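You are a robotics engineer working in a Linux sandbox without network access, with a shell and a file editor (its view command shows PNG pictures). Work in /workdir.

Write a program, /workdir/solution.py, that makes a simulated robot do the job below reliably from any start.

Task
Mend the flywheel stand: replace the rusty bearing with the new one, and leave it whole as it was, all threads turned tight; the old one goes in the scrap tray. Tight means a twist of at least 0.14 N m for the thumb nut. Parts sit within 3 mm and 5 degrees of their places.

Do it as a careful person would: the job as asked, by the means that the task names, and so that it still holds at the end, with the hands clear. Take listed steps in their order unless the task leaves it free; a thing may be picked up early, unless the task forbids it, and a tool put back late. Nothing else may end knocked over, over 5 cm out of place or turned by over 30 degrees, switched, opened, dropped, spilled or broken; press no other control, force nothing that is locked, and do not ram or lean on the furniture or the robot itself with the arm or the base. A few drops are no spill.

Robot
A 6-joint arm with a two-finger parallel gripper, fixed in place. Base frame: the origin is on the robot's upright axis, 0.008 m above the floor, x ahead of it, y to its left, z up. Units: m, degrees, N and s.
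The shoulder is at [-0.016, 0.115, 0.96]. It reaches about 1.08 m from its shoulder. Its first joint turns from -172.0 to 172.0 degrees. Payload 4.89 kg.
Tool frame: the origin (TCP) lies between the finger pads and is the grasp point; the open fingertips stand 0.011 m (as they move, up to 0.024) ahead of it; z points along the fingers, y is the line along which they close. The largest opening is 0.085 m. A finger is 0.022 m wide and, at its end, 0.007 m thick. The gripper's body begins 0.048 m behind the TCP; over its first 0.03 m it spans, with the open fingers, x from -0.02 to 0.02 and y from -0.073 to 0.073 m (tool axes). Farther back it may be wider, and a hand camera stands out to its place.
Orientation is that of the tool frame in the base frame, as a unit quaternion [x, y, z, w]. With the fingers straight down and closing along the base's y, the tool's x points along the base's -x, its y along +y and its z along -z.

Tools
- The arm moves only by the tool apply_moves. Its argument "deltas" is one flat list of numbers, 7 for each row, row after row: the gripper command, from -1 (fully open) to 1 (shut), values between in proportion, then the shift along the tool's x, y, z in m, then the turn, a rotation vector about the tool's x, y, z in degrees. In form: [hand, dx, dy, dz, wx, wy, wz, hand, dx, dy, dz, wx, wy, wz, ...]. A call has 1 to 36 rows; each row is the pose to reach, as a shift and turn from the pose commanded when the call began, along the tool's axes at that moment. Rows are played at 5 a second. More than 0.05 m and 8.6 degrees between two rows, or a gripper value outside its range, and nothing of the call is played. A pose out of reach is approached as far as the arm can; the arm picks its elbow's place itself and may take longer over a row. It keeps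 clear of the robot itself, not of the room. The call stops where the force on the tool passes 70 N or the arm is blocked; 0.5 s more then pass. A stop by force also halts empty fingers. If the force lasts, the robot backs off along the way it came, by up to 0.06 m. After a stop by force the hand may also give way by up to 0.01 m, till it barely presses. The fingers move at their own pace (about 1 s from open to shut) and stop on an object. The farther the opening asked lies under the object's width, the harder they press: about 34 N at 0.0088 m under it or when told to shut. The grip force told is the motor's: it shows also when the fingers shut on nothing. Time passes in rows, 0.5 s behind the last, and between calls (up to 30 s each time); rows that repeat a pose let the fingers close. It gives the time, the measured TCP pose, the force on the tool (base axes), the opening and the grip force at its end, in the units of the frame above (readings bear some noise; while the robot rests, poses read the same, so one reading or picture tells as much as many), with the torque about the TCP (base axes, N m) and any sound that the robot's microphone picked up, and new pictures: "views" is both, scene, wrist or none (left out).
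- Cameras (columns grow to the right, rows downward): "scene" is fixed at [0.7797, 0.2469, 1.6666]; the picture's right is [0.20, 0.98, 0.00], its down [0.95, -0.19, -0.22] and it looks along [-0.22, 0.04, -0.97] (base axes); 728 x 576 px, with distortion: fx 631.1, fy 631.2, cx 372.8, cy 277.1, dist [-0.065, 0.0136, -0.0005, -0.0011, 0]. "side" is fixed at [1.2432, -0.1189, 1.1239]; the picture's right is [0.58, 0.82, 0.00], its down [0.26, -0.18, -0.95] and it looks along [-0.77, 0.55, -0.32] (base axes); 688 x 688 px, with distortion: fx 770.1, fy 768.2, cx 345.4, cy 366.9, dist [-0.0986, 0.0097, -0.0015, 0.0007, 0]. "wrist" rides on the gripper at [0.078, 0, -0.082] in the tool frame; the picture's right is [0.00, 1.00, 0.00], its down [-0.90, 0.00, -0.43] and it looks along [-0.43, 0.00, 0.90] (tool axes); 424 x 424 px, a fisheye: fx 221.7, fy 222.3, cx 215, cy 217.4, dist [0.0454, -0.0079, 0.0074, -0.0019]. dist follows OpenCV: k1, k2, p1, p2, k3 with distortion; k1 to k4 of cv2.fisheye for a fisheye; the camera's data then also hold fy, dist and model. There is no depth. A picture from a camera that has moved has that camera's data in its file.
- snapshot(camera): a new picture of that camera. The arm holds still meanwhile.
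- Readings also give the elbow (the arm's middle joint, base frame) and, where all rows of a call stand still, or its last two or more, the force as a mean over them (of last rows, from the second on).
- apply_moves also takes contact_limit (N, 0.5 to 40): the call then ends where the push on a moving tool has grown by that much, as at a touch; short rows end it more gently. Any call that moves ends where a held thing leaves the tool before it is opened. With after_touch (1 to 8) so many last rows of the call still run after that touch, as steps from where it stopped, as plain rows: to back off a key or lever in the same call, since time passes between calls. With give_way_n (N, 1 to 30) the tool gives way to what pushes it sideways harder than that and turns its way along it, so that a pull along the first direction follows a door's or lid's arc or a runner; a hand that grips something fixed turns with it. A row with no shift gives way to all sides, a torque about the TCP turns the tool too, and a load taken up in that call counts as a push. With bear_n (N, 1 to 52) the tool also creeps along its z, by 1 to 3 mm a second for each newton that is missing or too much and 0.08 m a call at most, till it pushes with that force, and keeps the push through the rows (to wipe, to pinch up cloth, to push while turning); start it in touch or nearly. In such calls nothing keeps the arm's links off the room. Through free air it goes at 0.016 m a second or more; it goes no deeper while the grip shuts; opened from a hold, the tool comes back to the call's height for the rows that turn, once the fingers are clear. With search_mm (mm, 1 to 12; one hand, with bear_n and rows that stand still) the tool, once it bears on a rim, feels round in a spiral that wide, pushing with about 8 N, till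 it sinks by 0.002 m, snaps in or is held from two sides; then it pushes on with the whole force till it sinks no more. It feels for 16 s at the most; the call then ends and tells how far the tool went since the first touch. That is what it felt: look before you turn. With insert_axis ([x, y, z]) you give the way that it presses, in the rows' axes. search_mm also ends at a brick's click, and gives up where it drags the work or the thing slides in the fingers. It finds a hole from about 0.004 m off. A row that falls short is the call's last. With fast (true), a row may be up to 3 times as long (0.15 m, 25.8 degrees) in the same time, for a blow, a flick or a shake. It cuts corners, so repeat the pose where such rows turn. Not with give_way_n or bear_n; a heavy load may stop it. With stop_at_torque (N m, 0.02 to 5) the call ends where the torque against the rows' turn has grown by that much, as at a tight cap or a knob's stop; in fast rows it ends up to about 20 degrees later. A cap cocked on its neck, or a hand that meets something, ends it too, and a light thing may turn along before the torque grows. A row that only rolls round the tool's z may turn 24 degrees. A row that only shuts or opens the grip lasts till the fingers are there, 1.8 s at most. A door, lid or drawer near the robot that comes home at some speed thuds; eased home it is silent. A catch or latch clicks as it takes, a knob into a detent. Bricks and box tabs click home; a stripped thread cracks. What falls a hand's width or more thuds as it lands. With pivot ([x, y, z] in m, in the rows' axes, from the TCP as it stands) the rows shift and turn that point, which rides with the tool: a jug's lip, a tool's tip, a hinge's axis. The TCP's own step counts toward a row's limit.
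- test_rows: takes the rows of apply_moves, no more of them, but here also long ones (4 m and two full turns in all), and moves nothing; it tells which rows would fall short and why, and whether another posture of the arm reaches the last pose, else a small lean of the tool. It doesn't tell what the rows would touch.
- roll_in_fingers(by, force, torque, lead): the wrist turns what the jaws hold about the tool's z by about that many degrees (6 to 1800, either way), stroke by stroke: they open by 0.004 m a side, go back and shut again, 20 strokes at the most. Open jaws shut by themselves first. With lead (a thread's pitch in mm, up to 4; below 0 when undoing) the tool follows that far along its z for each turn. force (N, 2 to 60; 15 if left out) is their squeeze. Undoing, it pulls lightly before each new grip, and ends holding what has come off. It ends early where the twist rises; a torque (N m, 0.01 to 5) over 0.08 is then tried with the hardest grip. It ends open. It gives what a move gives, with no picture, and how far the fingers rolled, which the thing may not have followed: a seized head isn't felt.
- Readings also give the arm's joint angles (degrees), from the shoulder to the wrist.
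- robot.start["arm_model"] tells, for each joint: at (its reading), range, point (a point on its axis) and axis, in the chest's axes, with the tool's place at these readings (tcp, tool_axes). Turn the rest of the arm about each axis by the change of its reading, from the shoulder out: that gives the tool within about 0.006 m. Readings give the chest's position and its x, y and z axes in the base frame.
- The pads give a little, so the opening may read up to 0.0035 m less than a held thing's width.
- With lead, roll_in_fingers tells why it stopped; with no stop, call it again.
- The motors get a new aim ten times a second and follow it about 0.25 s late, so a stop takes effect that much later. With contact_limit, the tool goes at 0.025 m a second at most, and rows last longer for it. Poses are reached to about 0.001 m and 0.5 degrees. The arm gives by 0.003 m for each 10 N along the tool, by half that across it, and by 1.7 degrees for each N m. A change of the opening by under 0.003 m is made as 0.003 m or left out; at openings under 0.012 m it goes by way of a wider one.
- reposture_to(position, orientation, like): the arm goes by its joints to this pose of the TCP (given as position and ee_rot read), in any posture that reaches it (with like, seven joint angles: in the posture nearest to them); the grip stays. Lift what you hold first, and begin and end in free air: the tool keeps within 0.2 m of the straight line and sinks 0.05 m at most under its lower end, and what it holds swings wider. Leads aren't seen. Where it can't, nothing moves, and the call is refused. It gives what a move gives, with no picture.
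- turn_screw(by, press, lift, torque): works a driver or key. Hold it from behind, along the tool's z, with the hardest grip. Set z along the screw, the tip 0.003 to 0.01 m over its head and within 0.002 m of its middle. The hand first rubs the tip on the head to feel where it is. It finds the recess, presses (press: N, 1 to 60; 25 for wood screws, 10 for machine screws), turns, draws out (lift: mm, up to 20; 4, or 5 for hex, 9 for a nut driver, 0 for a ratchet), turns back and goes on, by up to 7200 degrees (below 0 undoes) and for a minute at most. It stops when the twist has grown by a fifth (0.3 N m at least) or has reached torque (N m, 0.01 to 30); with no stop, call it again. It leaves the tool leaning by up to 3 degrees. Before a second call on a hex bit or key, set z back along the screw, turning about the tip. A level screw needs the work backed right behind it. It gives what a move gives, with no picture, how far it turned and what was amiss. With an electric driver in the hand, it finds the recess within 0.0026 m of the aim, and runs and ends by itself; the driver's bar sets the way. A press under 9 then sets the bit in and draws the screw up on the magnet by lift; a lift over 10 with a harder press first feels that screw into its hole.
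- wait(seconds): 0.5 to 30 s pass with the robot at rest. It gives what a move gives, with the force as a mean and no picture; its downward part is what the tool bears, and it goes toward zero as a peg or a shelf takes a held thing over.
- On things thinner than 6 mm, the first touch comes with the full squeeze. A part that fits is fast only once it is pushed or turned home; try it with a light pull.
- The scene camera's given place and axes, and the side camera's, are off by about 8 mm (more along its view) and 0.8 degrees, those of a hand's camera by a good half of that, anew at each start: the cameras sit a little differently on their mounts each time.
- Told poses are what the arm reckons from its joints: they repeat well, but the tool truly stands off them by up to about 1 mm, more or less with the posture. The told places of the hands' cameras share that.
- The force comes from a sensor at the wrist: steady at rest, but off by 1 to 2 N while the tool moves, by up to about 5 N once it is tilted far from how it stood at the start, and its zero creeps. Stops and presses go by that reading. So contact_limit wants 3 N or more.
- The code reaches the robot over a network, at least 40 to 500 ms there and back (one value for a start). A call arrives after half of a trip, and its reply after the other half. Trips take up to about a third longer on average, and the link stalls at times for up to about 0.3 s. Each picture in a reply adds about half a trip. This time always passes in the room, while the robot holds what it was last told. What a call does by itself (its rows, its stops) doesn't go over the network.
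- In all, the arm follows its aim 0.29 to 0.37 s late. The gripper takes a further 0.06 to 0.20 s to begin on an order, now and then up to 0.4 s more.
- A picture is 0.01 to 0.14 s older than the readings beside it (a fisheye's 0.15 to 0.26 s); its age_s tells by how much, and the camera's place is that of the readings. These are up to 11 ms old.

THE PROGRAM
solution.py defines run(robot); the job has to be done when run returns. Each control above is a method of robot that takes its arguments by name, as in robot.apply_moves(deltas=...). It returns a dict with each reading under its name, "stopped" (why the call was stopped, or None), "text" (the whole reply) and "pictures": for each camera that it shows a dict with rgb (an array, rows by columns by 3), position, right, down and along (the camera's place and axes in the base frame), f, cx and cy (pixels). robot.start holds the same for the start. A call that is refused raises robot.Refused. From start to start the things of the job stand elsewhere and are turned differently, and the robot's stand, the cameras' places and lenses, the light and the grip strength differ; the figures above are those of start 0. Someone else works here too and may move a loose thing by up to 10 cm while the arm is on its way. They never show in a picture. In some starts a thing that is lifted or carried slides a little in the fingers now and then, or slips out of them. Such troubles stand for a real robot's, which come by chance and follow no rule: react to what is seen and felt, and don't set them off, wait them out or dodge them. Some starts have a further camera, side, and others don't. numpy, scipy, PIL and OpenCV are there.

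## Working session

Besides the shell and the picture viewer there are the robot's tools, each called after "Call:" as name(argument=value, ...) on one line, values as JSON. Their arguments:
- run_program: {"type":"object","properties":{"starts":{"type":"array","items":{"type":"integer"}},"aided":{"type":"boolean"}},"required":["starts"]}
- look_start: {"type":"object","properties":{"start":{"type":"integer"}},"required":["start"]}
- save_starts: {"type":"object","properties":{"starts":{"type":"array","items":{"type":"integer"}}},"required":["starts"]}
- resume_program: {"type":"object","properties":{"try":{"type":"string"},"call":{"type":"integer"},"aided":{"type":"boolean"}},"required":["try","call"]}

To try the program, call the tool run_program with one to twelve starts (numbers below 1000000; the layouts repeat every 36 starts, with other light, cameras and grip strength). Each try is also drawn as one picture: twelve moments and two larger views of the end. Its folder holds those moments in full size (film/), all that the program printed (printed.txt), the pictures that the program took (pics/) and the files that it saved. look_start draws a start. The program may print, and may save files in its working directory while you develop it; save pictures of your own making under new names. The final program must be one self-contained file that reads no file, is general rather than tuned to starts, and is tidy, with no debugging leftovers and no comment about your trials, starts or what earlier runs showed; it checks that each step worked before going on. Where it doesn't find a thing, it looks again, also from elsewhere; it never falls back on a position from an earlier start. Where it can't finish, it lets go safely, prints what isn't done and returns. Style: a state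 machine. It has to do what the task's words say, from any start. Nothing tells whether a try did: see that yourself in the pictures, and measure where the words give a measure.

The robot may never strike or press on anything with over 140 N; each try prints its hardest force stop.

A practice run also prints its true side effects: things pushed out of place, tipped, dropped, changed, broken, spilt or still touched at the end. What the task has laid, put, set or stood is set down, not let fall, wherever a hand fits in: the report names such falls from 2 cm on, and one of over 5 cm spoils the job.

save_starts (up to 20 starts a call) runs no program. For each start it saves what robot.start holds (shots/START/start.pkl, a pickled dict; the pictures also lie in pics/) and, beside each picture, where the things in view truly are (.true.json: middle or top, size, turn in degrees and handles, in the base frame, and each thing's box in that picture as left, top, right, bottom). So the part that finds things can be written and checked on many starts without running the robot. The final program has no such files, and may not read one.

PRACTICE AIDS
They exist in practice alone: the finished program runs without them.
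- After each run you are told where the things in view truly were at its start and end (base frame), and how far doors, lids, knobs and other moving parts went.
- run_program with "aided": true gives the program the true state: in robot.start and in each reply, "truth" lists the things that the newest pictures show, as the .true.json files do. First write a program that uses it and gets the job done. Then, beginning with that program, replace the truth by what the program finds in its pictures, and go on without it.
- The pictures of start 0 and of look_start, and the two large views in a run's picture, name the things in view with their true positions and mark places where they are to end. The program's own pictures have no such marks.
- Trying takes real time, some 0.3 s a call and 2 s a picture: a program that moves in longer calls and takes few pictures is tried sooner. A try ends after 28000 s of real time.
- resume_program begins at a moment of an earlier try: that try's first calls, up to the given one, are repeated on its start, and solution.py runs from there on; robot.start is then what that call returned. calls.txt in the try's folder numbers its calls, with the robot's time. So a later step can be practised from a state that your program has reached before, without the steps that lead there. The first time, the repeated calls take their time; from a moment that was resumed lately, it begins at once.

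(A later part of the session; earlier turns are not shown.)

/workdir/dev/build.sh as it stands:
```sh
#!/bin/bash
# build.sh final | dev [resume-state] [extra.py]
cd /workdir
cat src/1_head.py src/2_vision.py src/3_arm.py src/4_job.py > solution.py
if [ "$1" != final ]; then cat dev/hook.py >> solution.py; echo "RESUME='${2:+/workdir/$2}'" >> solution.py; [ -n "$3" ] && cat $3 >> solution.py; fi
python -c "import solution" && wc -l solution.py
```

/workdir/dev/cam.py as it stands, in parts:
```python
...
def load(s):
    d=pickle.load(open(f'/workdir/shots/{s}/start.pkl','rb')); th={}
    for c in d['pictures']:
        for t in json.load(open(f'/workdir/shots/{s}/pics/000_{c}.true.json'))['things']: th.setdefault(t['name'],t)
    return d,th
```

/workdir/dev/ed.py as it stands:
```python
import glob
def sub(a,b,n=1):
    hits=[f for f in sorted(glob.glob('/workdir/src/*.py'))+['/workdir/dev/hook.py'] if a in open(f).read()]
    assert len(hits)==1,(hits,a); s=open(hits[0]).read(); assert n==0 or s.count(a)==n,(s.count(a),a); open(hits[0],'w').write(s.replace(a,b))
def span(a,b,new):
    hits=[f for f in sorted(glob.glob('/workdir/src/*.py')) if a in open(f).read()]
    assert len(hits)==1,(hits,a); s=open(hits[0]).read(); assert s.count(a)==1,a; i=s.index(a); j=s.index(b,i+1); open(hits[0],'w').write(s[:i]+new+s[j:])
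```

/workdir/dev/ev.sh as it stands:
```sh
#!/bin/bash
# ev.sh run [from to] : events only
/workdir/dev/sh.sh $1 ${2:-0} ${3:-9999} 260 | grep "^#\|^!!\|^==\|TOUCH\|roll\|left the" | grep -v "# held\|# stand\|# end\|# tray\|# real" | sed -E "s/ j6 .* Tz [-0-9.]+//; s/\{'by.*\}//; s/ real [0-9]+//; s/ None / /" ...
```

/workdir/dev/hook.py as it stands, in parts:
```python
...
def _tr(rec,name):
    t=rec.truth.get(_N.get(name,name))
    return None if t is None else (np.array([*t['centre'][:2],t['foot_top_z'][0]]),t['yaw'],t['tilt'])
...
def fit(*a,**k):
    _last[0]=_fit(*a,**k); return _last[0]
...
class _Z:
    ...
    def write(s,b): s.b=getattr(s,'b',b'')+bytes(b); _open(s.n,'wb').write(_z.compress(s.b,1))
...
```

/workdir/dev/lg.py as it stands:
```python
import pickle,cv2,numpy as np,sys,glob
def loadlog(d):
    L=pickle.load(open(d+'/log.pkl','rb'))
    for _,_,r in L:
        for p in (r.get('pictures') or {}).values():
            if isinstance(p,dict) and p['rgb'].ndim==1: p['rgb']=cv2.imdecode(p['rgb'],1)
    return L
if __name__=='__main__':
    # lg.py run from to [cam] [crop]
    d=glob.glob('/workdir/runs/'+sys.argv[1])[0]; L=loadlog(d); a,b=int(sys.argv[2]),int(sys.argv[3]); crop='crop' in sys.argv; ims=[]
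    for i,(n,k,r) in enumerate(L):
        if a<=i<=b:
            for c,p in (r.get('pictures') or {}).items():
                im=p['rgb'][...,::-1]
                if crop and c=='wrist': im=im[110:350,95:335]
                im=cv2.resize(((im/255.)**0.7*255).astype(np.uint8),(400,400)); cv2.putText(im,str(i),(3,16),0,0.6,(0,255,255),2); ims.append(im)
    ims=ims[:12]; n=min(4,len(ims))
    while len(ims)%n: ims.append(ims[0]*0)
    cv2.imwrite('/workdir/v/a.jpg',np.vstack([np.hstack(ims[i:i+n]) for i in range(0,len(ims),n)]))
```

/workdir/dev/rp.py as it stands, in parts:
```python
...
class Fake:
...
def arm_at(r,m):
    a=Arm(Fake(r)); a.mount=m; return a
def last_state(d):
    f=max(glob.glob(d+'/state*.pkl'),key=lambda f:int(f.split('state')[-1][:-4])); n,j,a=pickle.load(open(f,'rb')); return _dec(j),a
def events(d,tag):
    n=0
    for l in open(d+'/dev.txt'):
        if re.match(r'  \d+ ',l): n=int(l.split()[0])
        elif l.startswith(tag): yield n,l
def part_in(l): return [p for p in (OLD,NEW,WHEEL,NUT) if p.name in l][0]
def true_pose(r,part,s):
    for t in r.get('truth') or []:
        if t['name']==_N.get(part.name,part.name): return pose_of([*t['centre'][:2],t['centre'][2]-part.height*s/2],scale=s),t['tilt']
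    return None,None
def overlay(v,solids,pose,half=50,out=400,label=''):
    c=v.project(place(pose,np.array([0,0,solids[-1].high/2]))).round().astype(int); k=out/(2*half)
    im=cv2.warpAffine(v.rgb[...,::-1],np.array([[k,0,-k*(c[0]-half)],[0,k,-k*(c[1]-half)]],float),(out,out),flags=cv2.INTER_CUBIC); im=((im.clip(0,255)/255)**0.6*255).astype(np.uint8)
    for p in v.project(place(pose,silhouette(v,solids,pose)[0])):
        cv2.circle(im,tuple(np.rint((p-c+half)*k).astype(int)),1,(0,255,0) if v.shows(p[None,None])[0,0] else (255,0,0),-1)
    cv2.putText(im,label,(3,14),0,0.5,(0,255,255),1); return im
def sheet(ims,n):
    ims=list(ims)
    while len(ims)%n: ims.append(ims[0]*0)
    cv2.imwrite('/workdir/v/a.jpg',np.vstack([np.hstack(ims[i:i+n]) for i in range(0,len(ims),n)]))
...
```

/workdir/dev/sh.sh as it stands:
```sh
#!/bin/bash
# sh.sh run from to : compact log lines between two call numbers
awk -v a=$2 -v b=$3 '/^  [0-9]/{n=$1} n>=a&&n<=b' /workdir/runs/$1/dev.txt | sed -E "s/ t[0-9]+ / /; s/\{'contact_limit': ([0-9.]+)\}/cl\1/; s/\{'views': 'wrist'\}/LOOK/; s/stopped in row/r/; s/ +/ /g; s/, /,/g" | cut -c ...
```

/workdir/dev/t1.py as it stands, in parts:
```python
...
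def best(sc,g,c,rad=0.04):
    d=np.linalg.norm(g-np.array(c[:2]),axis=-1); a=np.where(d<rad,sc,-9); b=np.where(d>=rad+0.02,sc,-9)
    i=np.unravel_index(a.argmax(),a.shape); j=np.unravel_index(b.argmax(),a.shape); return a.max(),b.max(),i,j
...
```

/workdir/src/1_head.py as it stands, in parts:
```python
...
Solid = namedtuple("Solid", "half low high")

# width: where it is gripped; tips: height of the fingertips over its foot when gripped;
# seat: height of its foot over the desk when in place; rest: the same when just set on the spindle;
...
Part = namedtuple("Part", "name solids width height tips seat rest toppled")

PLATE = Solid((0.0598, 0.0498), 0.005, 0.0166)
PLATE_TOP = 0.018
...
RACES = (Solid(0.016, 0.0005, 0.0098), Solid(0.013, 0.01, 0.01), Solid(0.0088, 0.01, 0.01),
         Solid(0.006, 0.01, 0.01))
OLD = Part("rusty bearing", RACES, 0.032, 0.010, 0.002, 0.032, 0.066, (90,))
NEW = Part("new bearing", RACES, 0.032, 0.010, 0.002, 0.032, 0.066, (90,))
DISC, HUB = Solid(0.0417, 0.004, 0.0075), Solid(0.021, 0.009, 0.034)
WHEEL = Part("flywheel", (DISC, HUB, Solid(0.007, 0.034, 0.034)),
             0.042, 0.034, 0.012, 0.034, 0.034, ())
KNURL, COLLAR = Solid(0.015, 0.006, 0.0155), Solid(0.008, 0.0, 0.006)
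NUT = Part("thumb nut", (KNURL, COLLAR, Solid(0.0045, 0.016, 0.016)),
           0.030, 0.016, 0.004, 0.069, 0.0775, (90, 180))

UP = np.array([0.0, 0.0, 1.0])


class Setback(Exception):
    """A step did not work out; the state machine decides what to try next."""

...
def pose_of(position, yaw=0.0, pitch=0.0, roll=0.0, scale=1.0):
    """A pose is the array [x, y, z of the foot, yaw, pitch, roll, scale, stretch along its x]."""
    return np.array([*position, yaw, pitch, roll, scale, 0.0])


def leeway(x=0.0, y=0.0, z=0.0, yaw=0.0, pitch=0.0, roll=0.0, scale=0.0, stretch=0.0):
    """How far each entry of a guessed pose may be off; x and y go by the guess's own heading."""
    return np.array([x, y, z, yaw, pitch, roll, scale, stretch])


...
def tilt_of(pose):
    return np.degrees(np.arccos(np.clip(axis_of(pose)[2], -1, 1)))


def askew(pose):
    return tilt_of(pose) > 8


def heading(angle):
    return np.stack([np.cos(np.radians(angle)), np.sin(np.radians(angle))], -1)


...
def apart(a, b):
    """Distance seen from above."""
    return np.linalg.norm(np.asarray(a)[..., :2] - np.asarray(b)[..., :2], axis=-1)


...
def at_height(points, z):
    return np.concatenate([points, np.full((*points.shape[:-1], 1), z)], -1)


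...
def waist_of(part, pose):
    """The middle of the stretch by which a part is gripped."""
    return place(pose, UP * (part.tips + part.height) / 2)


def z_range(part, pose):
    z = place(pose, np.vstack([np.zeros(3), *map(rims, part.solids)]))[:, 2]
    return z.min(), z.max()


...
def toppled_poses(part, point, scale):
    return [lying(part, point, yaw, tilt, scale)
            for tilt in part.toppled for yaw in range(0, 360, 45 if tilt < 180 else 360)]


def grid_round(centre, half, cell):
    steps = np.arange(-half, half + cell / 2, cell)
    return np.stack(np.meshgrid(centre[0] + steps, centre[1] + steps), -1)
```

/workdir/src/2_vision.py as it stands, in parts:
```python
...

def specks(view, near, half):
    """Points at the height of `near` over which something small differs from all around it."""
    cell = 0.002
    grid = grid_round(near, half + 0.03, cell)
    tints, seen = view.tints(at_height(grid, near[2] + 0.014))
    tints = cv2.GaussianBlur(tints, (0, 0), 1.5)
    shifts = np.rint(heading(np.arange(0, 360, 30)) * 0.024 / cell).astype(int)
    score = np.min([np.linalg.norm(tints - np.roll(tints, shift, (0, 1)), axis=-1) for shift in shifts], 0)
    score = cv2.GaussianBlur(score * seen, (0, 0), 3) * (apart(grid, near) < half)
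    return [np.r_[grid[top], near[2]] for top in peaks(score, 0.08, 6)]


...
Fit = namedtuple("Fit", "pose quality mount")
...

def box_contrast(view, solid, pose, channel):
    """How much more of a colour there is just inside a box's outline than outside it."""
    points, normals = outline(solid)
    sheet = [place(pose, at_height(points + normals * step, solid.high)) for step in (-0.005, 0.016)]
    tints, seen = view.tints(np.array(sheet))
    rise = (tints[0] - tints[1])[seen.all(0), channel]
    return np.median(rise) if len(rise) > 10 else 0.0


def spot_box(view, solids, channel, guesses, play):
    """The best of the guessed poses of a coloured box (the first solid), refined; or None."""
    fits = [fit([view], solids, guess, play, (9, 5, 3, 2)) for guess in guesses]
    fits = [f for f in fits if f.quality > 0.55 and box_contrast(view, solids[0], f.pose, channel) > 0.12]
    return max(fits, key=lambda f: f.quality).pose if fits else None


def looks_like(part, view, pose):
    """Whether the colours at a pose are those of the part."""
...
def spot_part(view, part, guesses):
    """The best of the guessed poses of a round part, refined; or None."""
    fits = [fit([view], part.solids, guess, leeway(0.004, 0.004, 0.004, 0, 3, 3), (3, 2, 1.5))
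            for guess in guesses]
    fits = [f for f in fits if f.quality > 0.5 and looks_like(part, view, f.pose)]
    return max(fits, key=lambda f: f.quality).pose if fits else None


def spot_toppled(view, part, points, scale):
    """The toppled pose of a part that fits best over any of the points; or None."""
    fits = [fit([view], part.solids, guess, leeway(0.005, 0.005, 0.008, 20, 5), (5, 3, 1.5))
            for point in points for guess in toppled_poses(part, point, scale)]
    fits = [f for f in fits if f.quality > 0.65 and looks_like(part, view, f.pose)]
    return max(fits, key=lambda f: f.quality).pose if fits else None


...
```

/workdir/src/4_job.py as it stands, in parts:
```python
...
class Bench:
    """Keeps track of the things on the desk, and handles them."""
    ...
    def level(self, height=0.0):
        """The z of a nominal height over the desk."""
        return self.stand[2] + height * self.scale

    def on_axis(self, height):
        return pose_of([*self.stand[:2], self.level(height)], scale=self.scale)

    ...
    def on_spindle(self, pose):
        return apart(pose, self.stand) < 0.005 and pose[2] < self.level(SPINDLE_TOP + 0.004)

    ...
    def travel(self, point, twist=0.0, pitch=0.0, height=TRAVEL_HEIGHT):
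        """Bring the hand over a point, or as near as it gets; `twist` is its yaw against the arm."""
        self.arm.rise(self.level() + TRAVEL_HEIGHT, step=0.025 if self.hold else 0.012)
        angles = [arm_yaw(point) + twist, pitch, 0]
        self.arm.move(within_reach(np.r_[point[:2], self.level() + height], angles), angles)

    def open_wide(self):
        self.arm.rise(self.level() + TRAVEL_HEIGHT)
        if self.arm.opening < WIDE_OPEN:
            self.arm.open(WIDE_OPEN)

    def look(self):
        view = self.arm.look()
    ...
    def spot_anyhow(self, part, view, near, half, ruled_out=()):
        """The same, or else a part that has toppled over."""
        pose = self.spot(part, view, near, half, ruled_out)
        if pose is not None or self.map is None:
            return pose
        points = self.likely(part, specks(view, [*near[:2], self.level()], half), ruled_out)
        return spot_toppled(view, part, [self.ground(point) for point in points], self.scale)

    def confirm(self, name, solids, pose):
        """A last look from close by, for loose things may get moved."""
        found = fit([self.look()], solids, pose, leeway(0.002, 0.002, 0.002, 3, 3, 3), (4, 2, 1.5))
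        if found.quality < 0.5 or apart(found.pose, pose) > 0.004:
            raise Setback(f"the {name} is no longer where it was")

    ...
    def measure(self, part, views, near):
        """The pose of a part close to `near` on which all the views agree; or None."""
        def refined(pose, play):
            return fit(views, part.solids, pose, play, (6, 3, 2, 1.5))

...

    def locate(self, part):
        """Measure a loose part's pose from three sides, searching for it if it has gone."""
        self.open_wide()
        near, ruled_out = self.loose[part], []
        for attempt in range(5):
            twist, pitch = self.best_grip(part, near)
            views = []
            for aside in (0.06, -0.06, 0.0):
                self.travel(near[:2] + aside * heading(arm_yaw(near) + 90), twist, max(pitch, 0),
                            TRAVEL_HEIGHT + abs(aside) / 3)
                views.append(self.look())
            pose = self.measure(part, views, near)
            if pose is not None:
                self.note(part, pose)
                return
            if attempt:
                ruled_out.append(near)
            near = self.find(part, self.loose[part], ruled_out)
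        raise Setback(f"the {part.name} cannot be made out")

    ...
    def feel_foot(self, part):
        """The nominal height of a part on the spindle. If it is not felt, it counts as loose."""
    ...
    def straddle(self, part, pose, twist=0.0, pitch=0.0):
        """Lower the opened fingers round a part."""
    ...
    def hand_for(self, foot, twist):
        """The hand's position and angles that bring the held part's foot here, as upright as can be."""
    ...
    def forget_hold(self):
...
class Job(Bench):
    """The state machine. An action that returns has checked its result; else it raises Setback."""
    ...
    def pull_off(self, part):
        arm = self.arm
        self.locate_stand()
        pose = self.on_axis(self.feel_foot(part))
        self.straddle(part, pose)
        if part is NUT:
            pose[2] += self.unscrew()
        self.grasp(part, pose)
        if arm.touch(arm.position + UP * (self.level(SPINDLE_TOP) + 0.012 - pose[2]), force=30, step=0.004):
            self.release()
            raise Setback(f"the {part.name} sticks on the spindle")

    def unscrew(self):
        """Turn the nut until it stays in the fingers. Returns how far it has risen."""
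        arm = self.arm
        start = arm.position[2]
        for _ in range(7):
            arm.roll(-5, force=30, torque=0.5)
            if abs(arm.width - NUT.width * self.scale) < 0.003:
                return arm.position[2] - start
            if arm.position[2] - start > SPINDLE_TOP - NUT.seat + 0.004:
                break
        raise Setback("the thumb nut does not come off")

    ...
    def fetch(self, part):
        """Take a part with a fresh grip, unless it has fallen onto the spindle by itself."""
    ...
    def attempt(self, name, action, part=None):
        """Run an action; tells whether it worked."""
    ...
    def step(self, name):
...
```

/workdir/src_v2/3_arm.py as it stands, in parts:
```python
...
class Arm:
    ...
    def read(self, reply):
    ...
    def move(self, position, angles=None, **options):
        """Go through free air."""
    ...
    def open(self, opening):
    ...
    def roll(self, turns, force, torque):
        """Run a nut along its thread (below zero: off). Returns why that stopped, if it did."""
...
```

Call:
resume_program(try="017_start22", call=129, aided=true)

```text
start 22: the program ran to its end; ended at 679 s after 126 calls; force stops 0; side effects: none; picture: runs/026_start22/film.png
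truly, at the start (base frame, m): flywheel stand base middle [0.752, 0.484, 0.803], turned -89.0 degrees; new bearing middle [0.786, 0.271, 0.768], turned 67.0 degrees; brass flywheel middle [0.752, 0.484, 0.813], turned -89.0 degrees; thumb nut middle [0.752, 0.484, 0.839], turned -133.0 degrees; scrap top [0.526, 0.571, 0.767], turned -34.0 degrees
truly, at the end (base frame, m): flywheel stand base middle [0.752, 0.484, 0.803], turned -89.0 degrees; new bearing middle [0.752, 0.486, 0.831], turned 64.0 degrees; brass flywheel middle [0.878, 0.356, 0.78], turned -100.0 degrees; thumb nut middle [0.745, 0.352, 0.771], turned -142.0 degrees; rusty bearing middle [0.527, 0.573, 0.772], turned -150.0 degrees; scrap top [0.526, 0.571, 0.767], turned -34.0 degrees; pencil sharpener crank middle [0.845, 0.584, 0.833], turned to 0.0 degrees (shut 0.0, open 360.0); expired gym card middle [0.902, 0.525, 0.815], turned 48.0 degrees; stapler arm middle [0.689, 0.627, 0.804], turned to -0.0 degrees (shut 0.0, open 9.0); expired bus card middle [0.925, 0.503, 0.815], turned 48.0 degrees; stapler middle [0.688, 0.626, 0.779], turned 28.0 degrees; card rack middle [0.927, 0.502, 0.779], turned -42.0 degrees; pencil clamp middle [0.889, 0.618, 0.871], slid to 0.02 (shut 0.0, open 0.02); expired library card middle [0.951, 0.479, 0.815], turned 48.0 degrees; plywood offcut middle [0.788, 0.669, 0.766], turned 33.0 degrees; pencil middle [0.963, 0.629, 0.853], turned -42.0 degrees
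truly, parts that move: stapler arm turns from 0 (shut) to 9 (open) degrees: -0 at the start, -0 to -0 on the way, -0 at the end; pencil sharpener crank turns from 0 (shut) to 360 (open) degrees: 0 at the start, 0 to 0 on the way, 0 at the end; pencil clamp slides from 0 (shut) to 20 (open) mm: 20 at the start, 20 to 20 on the way, 20 at the end; filament printer switch turns from -11 (shut) to 11 (open) degrees: -11 at the start, -11 to -11 on the way, -11 at the end; filament printer start button slides from 0 (shut) to 2 (open) mm: -0 at the start, -0 to -0 on the way, -0 at the end; battery test button slides from 0 (shut) to 2 (open) mm: -0 at the start, -0 to -0 on the way, -0 at the end; pens drawer slides from 0 (shut) to 404 (open) mm: 0 at the start, 0 to 0 on the way, 0 at the end
drop -1 0 50 call 137 [ 1. -1.  4.] tilt 0
drop -1 0 80 call 160 [-1.  0.  4.] tilt 0
f: the new bearing is no longer where it was
drop 35 180 108 call 203 [-9. 11. 21.] tilt 0
drop 2 0 100 call 226 [ 1. -0. 68.] tilt 16
f: the fingers met 20 mm instead of 31 mm
Traceback (most recent call last):
  File "solution.py", line 1492, in run
    EXTRA(job,rec)
    ~~~~~^^^^^^^^^
  File "solution.py", line 1522, in EXTRA
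    if abs(job.hold.pitch)>2: job.attempt('f',Job.fetch,part)
           ^^^^^^^^^^^^^^
AttributeError: 'NoneType' object has no attribute 'pitch'
```

```bash
cd /workdir && dev/ev.sh 026_start22 | grep -v "again.*q 0.[6-9]" | head -40
```

```text
!! drop -1 0 50 call 137 [ 1. -1. 4.] tilt 0
# locate new bearing [0.6177 0.5068 0.7635 0. 0. 0. 0.9774 0. ] ERR [-0.3 -0.2 0.5] mm true yaw 92.0 tilt 0
!! drop -1 0 80 call 160 [-1. 0. 4.] tilt 0
# locate new bearing [0.6163 0.5074 0.7635 0. 0. 0. 0.9788 0. ] ERR [ 0.3 -0.6 0.5] mm true yaw 100.0 tilt 0
# again new bearing q 0.15 [ 0.1 -0. 0. ]
!! f: the new bearing is no longer where it was
# locate new bearing [0.6194 0.4326 0.7635 0. 0. 0. 0.9781 0. ] ERR [ 0.4 -0.4 0.5] mm true yaw 101.0 tilt 0
!! drop 35 180 108 call 203 [-9. 11. 21.] tilt 0
# locate new bearing [0.7446 0.4584 0.781 0. 0. 0. 0.9681 0. ] ERR [ 0.6 -0.6 0. ] mm true yaw 110.0 tilt 0
!! drop 2 0 100 call 226 [ 1. -0. 68.] tilt 16
 246 mv25 cl4.0 [751.9 483.2 864.1] [25.9 -0.1 -0. ] w16.3 0.1 r 7: TOUCH
# feel 78.5
 253 mv6 [753.6 481.2 858.9] [25.8 -0.2 -0.3] w19.5 1.4 r 3: the held thing left the tool
!! f: the fingers met 20 mm instead of 31 mm
!! Traceback (most recent call last):
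```

```bash
cd /workdir && cat > dev/x.py <<'EOF'
import sys; sys.path.insert(0,'/workdir/dev')
from ed import *
sub('''        pose = self.on_axis(self.feel_foot(part))
        self.straddle(part, pose)
''','''        height = self.feel_foot(part)
        pose = self.on_axis(height)
        # Above its seat a part may sit cocked, so the fingers reach a little lower there.
        self.straddle(part, self.on_axis(max(height - 0.005, part.seat)))
''')
EOF
python dev/x.py; cat > dev/e11.py <<'EOF'
def EXTRA(job,rec):
    arm=job.arm
    def drop(d,h=0.1):
        part=job.hold.part
        p=job.stand[:2]+d; job.travel(p); arm.move(*job.hand_for(np.r_[p,job.level()+h],0)); arm.open(arm.width+0.006); job.forget_hold(); job.open_wide(); job.look(); t=_tr(rec,part.name); print('drop',rec.n,((t[0]-job.stand[:3])*1000).round(),t[1:])
    def go(a,b):
        for _ in range(12):
            a=job.step(a)
            if a==b: return
        raise RuntimeError(a)
    for _ in range(3):
        if job.attempt('t',Job.take,NEW): break
    job.fetch(NEW); drop([0,0.0022]); go('fetch the new bearing','put on the flywheel')
    drop(0.075*heading(job.stand[3]+180),0.024); go('fetch the flywheel','put on the flywheel')
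    drop([0.002,0]); job.mark+=25; go('fetch the flywheel','fetch the nut'); job.mark-=25; go('align the flywheel','fetch the nut')
EOF
dev/build.sh dev runs/026_start22/state226.pkl dev/e11.py
```

```text
1521 solution.py
```

Call:
resume_program(try="026_start22", call=226, aided=true)

```text
start 22: the program ran to its end; ended at 1764 s after 593 calls; force stops 0; side effects: none; picture: runs/027_start22/film.png
truly, at the start (base frame, m): flywheel stand base middle [0.752, 0.484, 0.803], turned -89.0 degrees; new bearing middle [0.786, 0.271, 0.768], turned 67.0 degrees; brass flywheel middle [0.752, 0.484, 0.813], turned -89.0 degrees; thumb nut middle [0.752, 0.484, 0.839], turned -133.0 degrees; scrap top [0.526, 0.571, 0.767], turned -34.0 degrees
truly, at the end (base frame, m): flywheel stand base middle [0.753, 0.485, 0.803], turned -90.0 degrees; new bearing middle [0.753, 0.485, 0.799], turned 77.0 degrees; brass flywheel middle [0.75, 0.407, 0.792], turned -96.0 degrees; thumb nut middle [0.745, 0.352, 0.771], turned -142.0 degrees; rusty bearing middle [0.527, 0.573, 0.772], turned -150.0 degrees; scrap top [0.526, 0.571, 0.767], turned -34.0 degrees; filament spool middle [0.552, 0.804, 0.824], turned -22.0 degrees; filament spool middle [0.552, 0.804, 0.783], turned -42.0 degrees; filament spool middle [0.652, 0.713, 0.783], turned -2.0 degrees; scrap tray middle [0.526, 0.571, 0.773], turned -34.0 degrees; stapler arm middle [0.689, 0.627, 0.804], turned to -0.0 degrees (shut 0.0, open 9.0); filament printer start button middle [0.736, 0.768, 0.797], slid to -0.0 (shut 0.0, open 0.002); stapler middle [0.688, 0.626, 0.779], turned 28.0 degrees; filament printer switch middle [0.776, 0.73, 0.797], turned to -11.0 degrees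 (shut -11.0, open 11.0); plywood offcut middle [0.788, 0.669, 0.766], turned 33.0 degrees; filament printer middle [0.787, 0.928, 0.983], turned -42.0 degrees
truly, parts that move: pencil sharpener crank turns from 0 (shut) to 360 (open) degrees: 0 at the start, 0 to 0 on the way, 0 at the end; battery test button slides from 0 (shut) to 2 (open) mm: -0 at the start, -0 to -0 on the way, -0 at the end; stapler arm turns from 0 (shut) to 9 (open) degrees: -0 at the start, -0 to -0 on the way, -0 at the end; pencil clamp slides from 0 (shut) to 20 (open) mm: 20 at the start, 20 to 20 on the way, 20 at the end; filament printer switch turns from -11 (shut) to 11 (open) degrees: -11 at the start, -11 to -11 on the way, -11 at the end; filament printer start button slides from 0 (shut) to 2 (open) mm: -0 at the start, -0 to -0 on the way, -0 at the end; pens drawer slides from 0 (shut) to 404 (open) mm: 0 at the start, 0 to 0 on the way, 0 at the end; calculator zero key slides from 0 (shut) to 2 (open) mm: -0 at the start, -0 to -0 on the way, -0 at the end
drop 283 [-1.  3. 57.] (76.0, 15)
drop 336 [ -3. -77.  -3.] (-96.0, 19)
fetch the flywheel: the flywheel is nowhere to be seen
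fetch the flywheel: the flywheel is nowhere to be seen
fetch the flywheel: the flywheel is nowhere to be seen
fetch the flywheel: the flywheel is nowhere to be seen
fetch the flywheel: the flywheel is nowhere to be seen
fetch the flywheel: the flywheel is nowhere to be seen
fetch the flywheel: the flywheel is nowhere to be seen
fetch the flywheel: the flywheel is nowhere to be seen
fetch the flywheel: the flywheel is nowhere to be seen
fetch the flywheel: the flywheel is nowhere to be seen
fetch the flywheel: the flywheel is nowhere to be seen
fetch the flywheel: the flywheel is nowhere to be seen
Traceback (most recent call last):
  File "solution.py", line 1494, in run
    EXTRA(job,rec)
    ~~~~~^^^^^^^^^
  File "solution.py", line 1520, in EXTRA
    drop(0.075*heading(job.stand[3]+180),0.024); go('fetch the flywheel','put on the flywheel')
                                                 ~~^^^^^^^^^^^^^^^^^^^^^^^^^^^^^^^^^^^^^^^^^^^^
  File "solution.py", line 1516, in go
    raise RuntimeError(a)
RuntimeError: fetch the flywheel
```

```bash
cd /workdir && dev/ev.sh 027_start22 | grep -v "again.*q 0.[6-9]" | head -50
```

```text
 246 mv25 cl4.0 [752.4 483.2 864.8] [25.9 -0. -0. ] w16.3 0.1 r 5: TOUCH
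# feel 79.2
 258 mv17 cl4.0 [616.8 507.2 791.4] [32. -0.1 -0. ] w32.0 42.3 r 14: TOUCH
# locate new bearing [0.6181 0.5075 0.7635 0. 0. 0. 0.9786 0. ] ERR [ 0.1 -0.5 0.5] mm true yaw 72.0 tilt 0
!! drop 283 [-1. 3. 57.] (76.0,15)
== fetch the new bearing call 283
== put on the bearing call 289
== press the bearing home call 289
 296 mv25 cl4.0 [753.2 483.9 859.7] [25.7 0.2 -0.1] w16.3 0.1 r 8: TOUCH
# feel 74.0
== fetch the flywheel call 312
# locate flywheel [0.8779 0.3549 0.7635 0. 0. 0. 0.9833 0. ] ERR [-0.1 -1.1 0.5] mm true yaw -100.0 tilt 0
!! drop 336 [ -3. -77. -3.] (-96.0,19)
== fetch the flywheel call 336
!! fetch the flywheel: the flywheel is nowhere to be seen
== fetch the flywheel call 373
!! fetch the flywheel: the flywheel is nowhere to be seen
== fetch the flywheel call 410
!! fetch the flywheel: the flywheel is nowhere to be seen
== fetch the flywheel call 447
!! fetch the flywheel: the flywheel is nowhere to be seen
== fetch the flywheel call 503
!! fetch the flywheel: the flywheel is nowhere to be seen
== fetch the flywheel call 540
!! fetch the flywheel: the flywheel is nowhere to be seen
== fetch the flywheel call 577
!! fetch the flywheel: the flywheel is nowhere to be seen
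== fetch the flywheel call 614
!! fetch the flywheel: the flywheel is nowhere to be seen
== fetch the flywheel call 651
!! fetch the flywheel: the flywheel is nowhere to be seen
== fetch the flywheel call 707
!! fetch the flywheel: the flywheel is nowhere to be seen
== fetch the flywheel call 744
!! fetch the flywheel: the flywheel is nowhere to be seen
== fetch the flywheel call 781
!! fetch the flywheel: the flywheel is nowhere to be seen
!! Traceback (most recent call last):
```

```bash
cd /workdir && cat > dev/x.py <<'EOF'
import sys; sys.path.insert(0,'/workdir/dev')
from ed import *
sub('0.066, (90,))','0.066, (40, 90))',2)
sub('0.034, 0.034, ())','0.034, 0.034, (18,))')
sub('(90, 180))','(40, 90, 180))')
span('def specks(','''    return [np.r_[grid[top], near[2]]''','''def specks(view, part, near, half):
    """Points at the height of `near` over which a patch of the part's size differs from all around."""
    radius = part.solids[0].half
    cell = radius / 8
    grid = grid_round(near, half + 2 * radius, cell)
    tints, seen = view.tints(at_height(grid, near[2] + 0.014 + 0.006 * (part is WHEEL)))
    tints = cv2.GaussianBlur(tints, (0, 0), 1.5)
    shifts = np.rint(heading(np.arange(0, 360, 30)) * 13).astype(int)
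    score = np.min([np.linalg.norm(tints - np.roll(tints, shift, (0, 1)), axis=-1) for shift in shifts], 0)
    score = cv2.GaussianBlur(score * seen, (0, 0), 3) * (apart(grid, near) < half)
''')
sub('specks(view, [*near','specks(view, part, [*near')
sub('leeway(0.005, 0.005, 0.008, 20, 5), (5, 3, 1.5))','leeway(0.005, 0.005, 0.008, 20, 8), (6, 4, 2, 1.5))')
EOF
python dev/x.py; cat > dev/t11.py <<'EOF'
from rp import *
d='/workdir/runs/027_start22'; L=loadlog(d); n,j,a=pickle.load(open(d+'/state336.pkl','rb')); ims=[]; P=WHEEL
job=Job(Fake(L[0][2])); job.__dict__.update(dec(j)); near=job.loose[P]
V=[arm_at(L[i-226][2],a['mount']).look() for i in range(337,372) if 'wrist' in (L[i-226][2].get('pictures') or {})]
for v in V:
    t0=time.time(); g=job.spot_anyhow(P,v,near,0.15); print([((p-near[:3])*1000)[:2] for p in specks(v,P,np.r_[near[:2],job.level()],0.15)][:3],g is not None and ((g-job.stand)[:3]*1000,g[3:6]),'%.1f'%(time.time()-t0))
g=job.measure(P,V[:3],near); print((g-job.stand)[:3]*1000,g[3:6],tilt_of(g))
sheet([overlay(v,P.solids,g,70,350) for v in V[:3]],3)
EOF
cd dev; python t11.py 2>&1 | cut -c1-200
```

```text
[array([-4. ,  1.2]), array([131.5,  68.9])] (array([ -1.7, -80.9,  -4.7]), array([ 0. , -0.4,  0.3])) 0.2
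[array([-4. ,  1.2]), array([115.8,  95. ])] (array([ -2.3, -71.8,  11.7]), array([276.5,  19.2,   0. ])) 0.7
[array([-4. ,  1.2]), array([136.7,  58.5])] (array([ -2.4, -71.8,  11.5]), array([275.6,  19.6,   0. ])) 0.9
[array([-4. ,  1.2]), array([136.7,  58.5])] (array([ -2.5, -71.8,  11.6]), array([273.9,  20.5,   0. ])) 0.9
[array([-4. ,  1.2]), array([131.5,  68.9])] (array([ -1.8, -72.5,  10.7]), array([273.4,  18.9,   0. ])) 0.7
[array([-9.3,  6.4]), array([115.8,  68.9]), array([ -97.9, -113.5])] (array([  4.7, -83.3,  -1.1]), array([ 0. , -1. ,  1.2])) 0.2
[array([-4. ,  1.2]), array([131.5,  68.9])] (array([ -2.9, -80.2,  -4.2]), array([0. , 0.7, 0.9])) 0.2
[array([-4., -4.]), array([115.8,  95. ])] (array([ -2.1, -74. ,  14.5]), array([ 94. , -17.3,   0. ])) 0.8
[array([-4. ,  1.2]), array([141.9,  48.1])] (array([ -2.7, -71.8,  11.9]), array([274.9,  20.1,   0. ])) 0.8
[array([-4. ,  1.2]), array([141.9,  48.1])] (array([ -2.7, -71.8,  11.7]), array([273.7,  20.5,   0. ])) 0.8
[array([-4. ,  1.2]), array([131.5,  68.9])] (array([ -2. , -72.3,  10.6]), array([271.9,  19. ,   0. ])) 0.7
[array([-9.3,  6.4]), array([115.8,  74.1]), array([ -92.7, -113.5])] (array([  4.8, -83.6,  -0.5]), array([ 0. , -0.9,  0.6])) 0.3
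[array([-4. ,  1.2]), array([131.5,  68.9])] (array([ -2.1, -69.9,  -2.4]), array([ 0. , -0.5, -1.1])) 0.2
[array([131.5,  68.9])] False 0.4
[array([11.6, -9.3]), array([16.8, 79.4]), array([126.3,  79.4])] False 1.5
[array([1.2, 1.2]), array([ -82.2, -123.9]), array([126.3,  79.4])] (array([ -5.5, -82.4,   1.6]), array([0. , 0.5, 1.4])) 0.2
[array([-4., -4.]), array([ -9.3, 136.7])] (array([  0.2, -90.5,   0.6]), array([0. , 0.3, 3.4])) 0.2
Traceback (most recent call last):
  File "/workdir/dev/t11.py", line 7, in <module>
    g=job.measure(P,V[:3],near); print((g-job.stand)[:3]*1000,g[3:6],tilt_of(g))
                                        ~^~~~~~~~~~
TypeError: unsupported operand type(s) for -: 'NoneType' and 'float'
```

```bash
cd /workdir && cat > dev/t11.py <<'EOF'
from rp import *
d='/workdir/runs/027_start22'; L=loadlog(d); n,j,a=pickle.load(open(d+'/state336.pkl','rb')); ims=[]; P=WHEEL
job=Job(Fake(L[0][2])); job.__dict__.update(dec(j)); near=job.loose[P]
V=[arm_at(L[i-226][2],a['mount']).look() for i in range(337,343) if 'wrist' in (L[i-226][2].get('pictures') or {})]
print(job.spot_anyhow(P,V[2],near,0.04))
for v in V:
    g=job.spot_anyhow(P,v,near,0.15); f=fit(V,P.solids,g,leeway(0.004, 0.004, 0.008, 10, 15, 15),(6,3,2,1.5)); print('%.2f'%f.quality,(f.pose-job.stand)[:3]*1000,f.pose[3:6],(z_range(P,f.pose)-job.stand[2])*1000)
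sheet([overlay(v,P.solids,f.pose,70,350) for v in V[:3]],3)
EOF
cd dev; python t11.py 2>&1 | cut -c1-200
```

```text
[  0.8   0.4   0.8 273.2  20.5   0.    1.    0. ]
0.34 [ -3.5 -81.   10.2] [-3.2  2.8  3.9] [10.2 44.9]
0.83 [ -2.5 -72.6  13. ] [276.   19.2   0.1] [ 3.3 51. ]
0.84 [ -2.5 -72.6  13. ] [274.9  19.1  -0.3] [ 3.4 51. ]
```

```bash
cd /workdir && cat > dev/x.py <<'EOF'
import sys; sys.path.insert(0,'/workdir/dev')
from ed import *
span('''        def refined(pose, play):''','''    def locate(self''','''        def best(poses, play):
            return best_of(fit(views, part.solids, pose, play, (6, 3, 2, 1.5)) for pose in poses)

        guess = self.spot_anyhow(part, views[-1], near, 0.04)
        if guess is None:
            return None
        any_way = leeway(0.004, 0.004, 0.008, 10, 15, 15)
        ground = self.ground(waist_of(part, best([guess], any_way).pose))
        found = best([pose_of(ground, scale=self.scale), *toppled_poses(part, ground, self.scale)],
                     leeway(0.004, 0.004, yaw=20, scale=0.02))
        # Unless it rests on level ground, it is on the spindle or leans on an edge.
        free = best([guess, found.pose], any_way)
        propped = askew(free.pose) and z_range(part, free.pose)[0] < ground[2] + 0.007
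        if free.quality > found.quality + 0.15 and (propped or self.on_spindle(free.pose)):
            found = free
        if found.quality < 0.55:
            return None
        pose = found.pose
        return pose if askew(pose) else pose_of([*waist_of(part, pose)[:2], pose[2]], scale=pose[6])

''')
sub('''def box_contrast(''','''def best_of(fits):
    return max(fits, key=lambda found: found.quality, default=Fit(None, 0.0, None))


def box_contrast(''')
sub('''    fits = [f for f in fits if f.quality > 0.55 and box_contrast(view, solids[0], f.pose, channel) > 0.12]
    return max(fits, key=lambda f: f.quality).pose if fits else None''','''    return best_of(f for f in fits
                   if f.quality > 0.55 and box_contrast(view, solids[0], f.pose, channel) > 0.12).pose''')
sub('''    fits = [f for f in fits if f.quality > 0.5 and looks_like(part, view, f.pose)]
    return max(fits, key=lambda f: f.quality).pose if fits else None''','''    return best_of(f for f in fits if f.quality > 0.5 and looks_like(part, view, f.pose)).pose''')
sub('''    fits = [f for f in fits if f.quality > 0.65 and looks_like(part, view, f.pose)]
    return max(fits, key=lambda f: f.quality).pose if fits else None''','''    return best_of(f for f in fits if f.quality > 0.65 and looks_like(part, view, f.pose)).pose''')
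EOF
python dev/x.py; cat > dev/t12.py <<'EOF'
from rp import *
Q=[]; _bo=best_of
for d in sorted(glob.glob('/workdir/runs/'+sys.argv[1])):
    L=loadlog(d); out=[]
    S=sorted(int(f.split('state')[-1][:-4]) for f in glob.glob(d+'/state*.pkl'))
    for n,l in events(d,'# locate'):
        P=part_in(l); nm,j,a=pickle.load(open(d+'/state%d.pkl'%max(s for s in S if s<n),'rb')); job=Job(Fake(L[0][2])); job.__dict__.update(dec(j))
        V=[arm_at(L[i][2],a['mount']).look() for i in range(n-2*int(sys.argv[2])+2,n+1,2)]; t,tl=true_pose(L[n][2],P,job.scale)
        if t is None: t=pose_of([float(x) for x in l.split('[')[1].split()[:3]])
        job.loose[P]=t; Q=[]
        def best_of(f):
            r=_bo(f); Q.append(r.quality); return r
        Bench.measure.__globals__['best_of']=best_of
        g=job.measure(P,V,t)
        out.append(P.name[:3]+(' NONE' if g is None else ' %.1f/%.0f'%(np.linalg.norm((g-t)[:3])*1000,tilt_of(g)))+' q%.2f,%.2f'%(Q[0],Q[-2] if len(Q)>2 else 0))
    print(d[-11:],' | '.join(out))
EOF
cd dev; python t12.py '01[67]*' 2 2>&1 | cut -c1-200
```

```text
016_start10 new 0.5/0 q0.97,0.97 | fly 0.5/0 q0.87,0.74 | thu 0.0/0 q0.98,0.94
/016_start2 new 0.0/0 q0.92,0.92 | fly 0.3/0 q0.86,0.82 | thu 0.1/0 q1.00,1.00
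/016_start4 new 0.5/0 q0.88,0.85 | fly 0.4/0 q0.81,0.84 | thu 0.6/0 q1.00,1.00
/016_start5 
/016_start6 new 1.0/0 q0.91,0.90 | fly 1.4/0 q0.83,0.74 | thu 1.2/0 q1.00,1.00
/016_start7 new 0.5/0 q0.97,0.93 | fly 1.2/0 q0.89,0.82 | thu 0.6/0 q1.00,1.00
017_start11 
017_start12 new 1.6/0 q0.94,0.88 | fly 1.3/0 q0.91,0.79 | thu 1.4/0 q1.00,1.00
017_start13 new 0.7/0 q0.92,0.92 | fly 0.1/0 q0.71,0.61 | fly 0.0/0 q0.68,0.57 | thu 0.1/0 q1.00,1.00
017_start15 new 1.0/0 q0.94,0.89 | new 0.9/0 q0.96,0.96 | fly 1.1/0 q0.91,0.78 | fly 1.1/0 q0.82,0.82 | thu 0.6/0 q1.00,1.00
017_start17 new 1.5/0 q0.98,0.94 | fly 0.9/0 q0.90,0.84 | thu 1.9/0 q1.00,1.00
017_start19 new 2.2/0 q0.86,0.82 | new 0.1/0 q0.78,0.77 | fly 1.8/0 q0.79,0.74 | thu 0.0/0 q1.00,1.00
017_start20 new 0.7/0 q0.90,0.92 | fly 0.6/0 q0.79,0.71 | thu 0.1/0 q1.00,1.00
017_start22 new 1.0/0 q0.90,0.89 | fly 1.0/0 q0.87,0.83 | thu 0.9/0 q1.00,1.00
017_start23 new 0.9/0 q0.73,0.70
017_start24 new 0.0/0 q0.92,0.91 | fly 1.0/0 q0.91,0.69 | fly 0.8/0 q0.91,0.73 | thu 0.0/0 q1.00,0.87
017_start25 new 1.0/0 q0.92,0.94 | fly 1.3/0 q0.95,0.78 | thu 1.0/0 q0.92,0.90
017_start26 new 1.0/0 q0.95,0.94 | fly 0.8/0 q0.87,0.75 | thu 0.1/0 q0.92,0.90 | thu 0.7/0 q1.00,1.00
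```

```bash
cd /workdir && cat > dev/t11.py <<'EOF'
from rp import *
ims=[]
for d in ('017_start13','017_start24','016_start6'):
    d='/workdir/runs/'+d; L=loadlog(d); j,a=last_state(d); job=Job(Fake(L[0][2])); job.__dict__.update(j)
    for n,l in list(events(d,'# locate fly'))[-1:]:
        V=[arm_at(L[i][2],a['mount']).look() for i in (n-2,n)]; t=pose_of([float(x) for x in l.split('[')[1].split()[:3]]); job.loose={WHEEL:t}; job.stack=[]
        g=job.measure(WHEEL,V,t); ims+=[overlay(v,WHEEL.solids,g,62,420) for v in V[1:]]
sheet(ims,3)
EOF
cd dev; python t11.py 2>&1 | cut -c1-200
```

```text
(no output)
```

View /workdir/v/a.jpg

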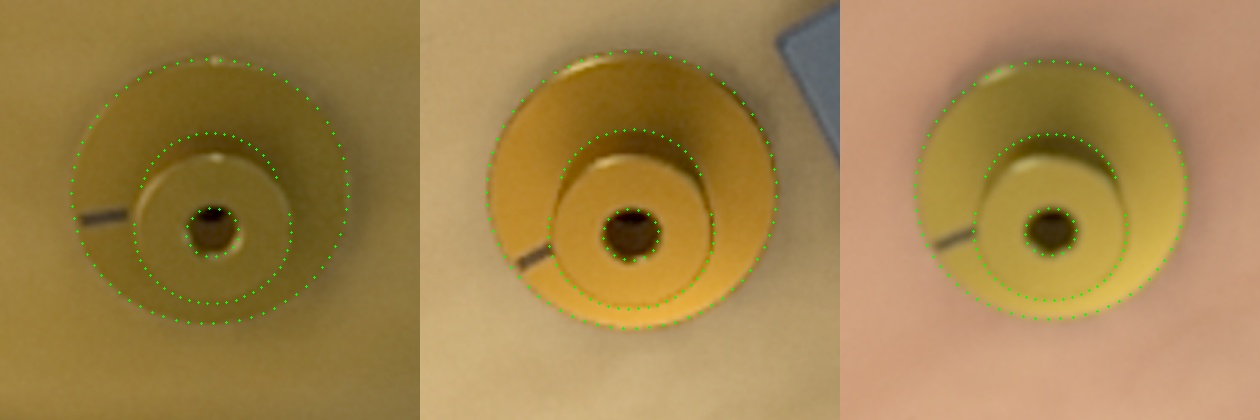

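```bash
cd /workdir && for p in flywheel "new bearing" "thumb nut" "scrap tray"; do echo -n "$p: "; grep -h "# again $p" runs/01[67]*/dev.txt | sed -E 's/.* q ([0-9.]+).*/\1/' | sort | head -9 | tr '\n' ' '; echo; done; grep -h -A12 "== measure the stand" runs/017_start11/dev.txt | head -0; cat runs/020_start11/printed.txt; ls runs/020_start11/pics | head -20 | tr '\n' ' '
```

```text
flywheel: 0.13 0.65 0.65 0.71 0.73 0.73 0.74 0.74 0.77 
new bearing: 0.47 0.81 0.86 0.87 0.88 0.90 0.90 0.92 0.92 
thumb nut: 0.83 0.87 0.88 0.92 0.92 0.94 0.94 0.96 0.96 
scrap tray: 0.85 0.86 0.87 0.90 0.91 0.91 0.91 0.91 0.93 
measure the stand: what was felt of the stand disagrees with its pictures
Done: the new bearing is in, the nut is tight, the old bearing lies in the tray.
000_scene.json 000_scene.png 000_side.json 000_side.png 000_wrist.json 000_wrist.png 001_scene.json 001_scene.png 003_wrist.json 003_wrist.png 006_wrist.json 006_wrist.png 008_wrist.json 008_wrist.png 011_wrist.json 011_wrist.png 015_wrist.json 015_wrist.png 018_wrist.json 018_wrist.png 
```

```bash
cd /workdir && cat > dev/x.py <<'EOF'
import sys; sys.path.insert(0,'/workdir/dev')
from ed import *
span('# width: where it is gripped','''PLATE = Solid''','''Part = namedtuple("Part", [
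    "name", "solids",
    "width",    # where it is gripped
    "height",
    "tips",     # height of the fingertips over its foot when it is gripped
    "seat",     # height of its foot over the desk when it is in place
    "rest",     # the same when it has just been set on the spindle
    "toppled",  # tilts at which it may come to lie after a fall, and from which it can be righted
    "clarity",  # least share of its outline that shows as edges
])

''')
span('OLD = Part("rusty','UP = np.array','''DISC, HUB = Solid(0.0417, 0.004, 0.0075), Solid(0.021, 0.009, 0.034)
KNURL, COLLAR = Solid(0.015, 0.006, 0.0155), Solid(0.008, 0.0, 0.006)

NEW = Part("new bearing", RACES, width=0.032, height=0.010,
           tips=0.002, seat=0.032, rest=0.066, toppled=(40, 90), clarity=0.5)
OLD = NEW._replace(name="rusty bearing")
WHEEL = Part("flywheel", (DISC, HUB, Solid(0.007, 0.034, 0.034)), width=0.042, height=0.034,
             tips=0.012, seat=0.034, rest=0.034, toppled=(18,), clarity=0.42)
NUT = Part("thumb nut", (KNURL, COLLAR, Solid(0.0045, 0.016, 0.016)), width=0.030, height=0.016,
           tips=0.004, seat=0.069, rest=0.0775, toppled=(40, 90, 180), clarity=0.5)

''')
sub('f.quality > 0.5 and looks_like(part, view, f.pose)).pose','f.quality > part.clarity and looks_like(part, view, f.pose)).pose')
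sub(' if f.quality > 0.65 and looks_like(part, view, f.pose)).pose','\n                   if f.quality > part.clarity + 0.15 and looks_like(part, view, f.pose)).pose')
sub('if found.quality < 0.55:','if found.quality < part.clarity:')
sub('if found.quality < 0.5 or apart','if found.quality < 0.42 or apart')
EOF
python dev/x.py; python - <<'EOF'
s=open('/workdir/dev/e11.py').read(); i=s.index("    for _ in range(3):")
s=s[:i]+'''    go('fetch the flywheel','put on the flywheel')
    drop([0.002,0]); job.mark+=25; go('fetch the flywheel','fetch the nut'); job.mark-=25; go('align the flywheel','fetch the nut')
'''
open('/workdir/dev/e11.py','w').write(s.replace('range(12)','range(7)'))
EOF
dev/build.sh dev runs/027_start22/state336.pkl dev/e11.py
```

```text
1531 solution.py
```

Call:
resume_program(try="027_start22", call=336, aided=true)

```text
start 22: the program ran to its end; ended at 1011 s after 98 calls; force stops 0; side effects: none; picture: runs/028_start22/film.png
truly, at the start (base frame, m): flywheel stand base middle [0.752, 0.484, 0.803], turned -89.0 degrees; new bearing middle [0.786, 0.271, 0.768], turned 67.0 degrees; brass flywheel middle [0.752, 0.484, 0.813], turned -89.0 degrees; thumb nut middle [0.752, 0.484, 0.839], turned -133.0 degrees; scrap top [0.526, 0.571, 0.767], turned -34.0 degrees
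truly, at the end (base frame, m): flywheel stand base middle [0.753, 0.485, 0.803], turned -90.0 degrees; new bearing middle [0.753, 0.485, 0.799], turned 75.0 degrees; brass flywheel middle [0.753, 0.484, 0.813], turned -91.0 degrees; thumb nut middle [0.745, 0.352, 0.771], turned -142.0 degrees; rusty bearing middle [0.527, 0.573, 0.772], turned -150.0 degrees; scrap top [0.526, 0.571, 0.767], turned -34.0 degrees; pencil sharpener crank middle [0.845, 0.584, 0.833], turned to 0.0 degrees (shut 0.0, open 360.0); expired gym card middle [0.902, 0.525, 0.815], turned 48.0 degrees; stapler arm middle [0.689, 0.627, 0.804], turned to -0.0 degrees (shut 0.0, open 9.0); expired bus card middle [0.925, 0.503, 0.815], turned 48.0 degrees; pencil clamp middle [0.889, 0.618, 0.871], slid to 0.02 (shut 0.0, open 0.02); stapler middle [0.688, 0.626, 0.779], turned 28.0 degrees; card rack middle [0.927, 0.502, 0.779], turned -42.0 degrees; expired library card middle [0.951, 0.479, 0.815], turned 48.0 degrees; plywood offcut middle [0.788, 0.669, 0.766], turned 33.0 degrees; pencil middle [0.963, 0.629, 0.853], turned -42.0 degrees
truly, parts that move: pencil sharpener crank turns from 0 (shut) to 360 (open) degrees: 0 at the start, 0 to 0 on the way, 0 at the end; stapler arm turns from 0 (shut) to 9 (open) degrees: -0 at the start, -0 to -0 on the way, -0 at the end; pencil clamp slides from 0 (shut) to 20 (open) mm: 20 at the start, 20 to 20 on the way, 20 at the end; filament printer switch turns from -11 (shut) to 11 (open) degrees: -11 at the start, -11 to -11 on the way, -11 at the end; filament printer start button slides from 0 (shut) to 2 (open) mm: -0 at the start, -0 to -0 on the way, -0 at the end; pens drawer slides from 0 (shut) to 404 (open) mm: 0 at the start,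 0 to 0 on the way, 0 at the end; battery test button slides from 0 (shut) to 2 (open) mm: -0 at the start, -0 to -0 on the way, -0 at the end; calculator zero key slides from 0 (shut) to 2 (open) mm: -0 at the start, -0 to -0 on the way, -0 at the end
fetch the flywheel: the flywheel has to be stood upright and gripped afresh
drop 380 [-1.  1. 32.] (27.0, 0)
```

```bash
cd /workdir && dev/ev.sh 028_start22 | head -40
```

```text
== fetch the flywheel call 336
# locate flywheel [ 0.7502 0.4118 0.7761 3.0618 0.2975 19.8231 0.9739 0. ] ERR [ 0.2 4.8 15.1] mm true yaw -96.0 tilt 19
# again flywheel q 0.83 [ 0.1 0.4 -0.5]
!! fetch the flywheel: the flywheel has to be stood upright and gripped afresh
== fetch the flywheel call 350
 355 mv19 cl4.0 [885.6 290.7 801.6] [-159.1 20.1 -0.3] w40.3 42.9 r 16: TOUCH
# locate flywheel [0.8889 0.2917 0.7635 0. 0. 0. 0.9852 0. ] ERR [-0.1 -0.3 0.5] mm true yaw 11.0 tilt 0
# again flywheel q 0.73 [-0.4 0.3 -0.3]
!! drop 380 [-1. 1. 32.] (27.0,0)
== fetch the flywheel call 380
== put on the flywheel call 386
== check the flywheel call 386
 393 mv12 cl4.0 [753.3 482.9 854.1] [25.8 0. -0.1] w16.0 0.0 r 11: TOUCH
# feel 68.2
== align the flywheel call 394
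# wring -94.1 -> 0.00
== align the flywheel call 417
# wring -24.2 -> 0.00
```

```bash
cd /workdir && dev/build.sh dev
```

```text
1519 solution.py
```

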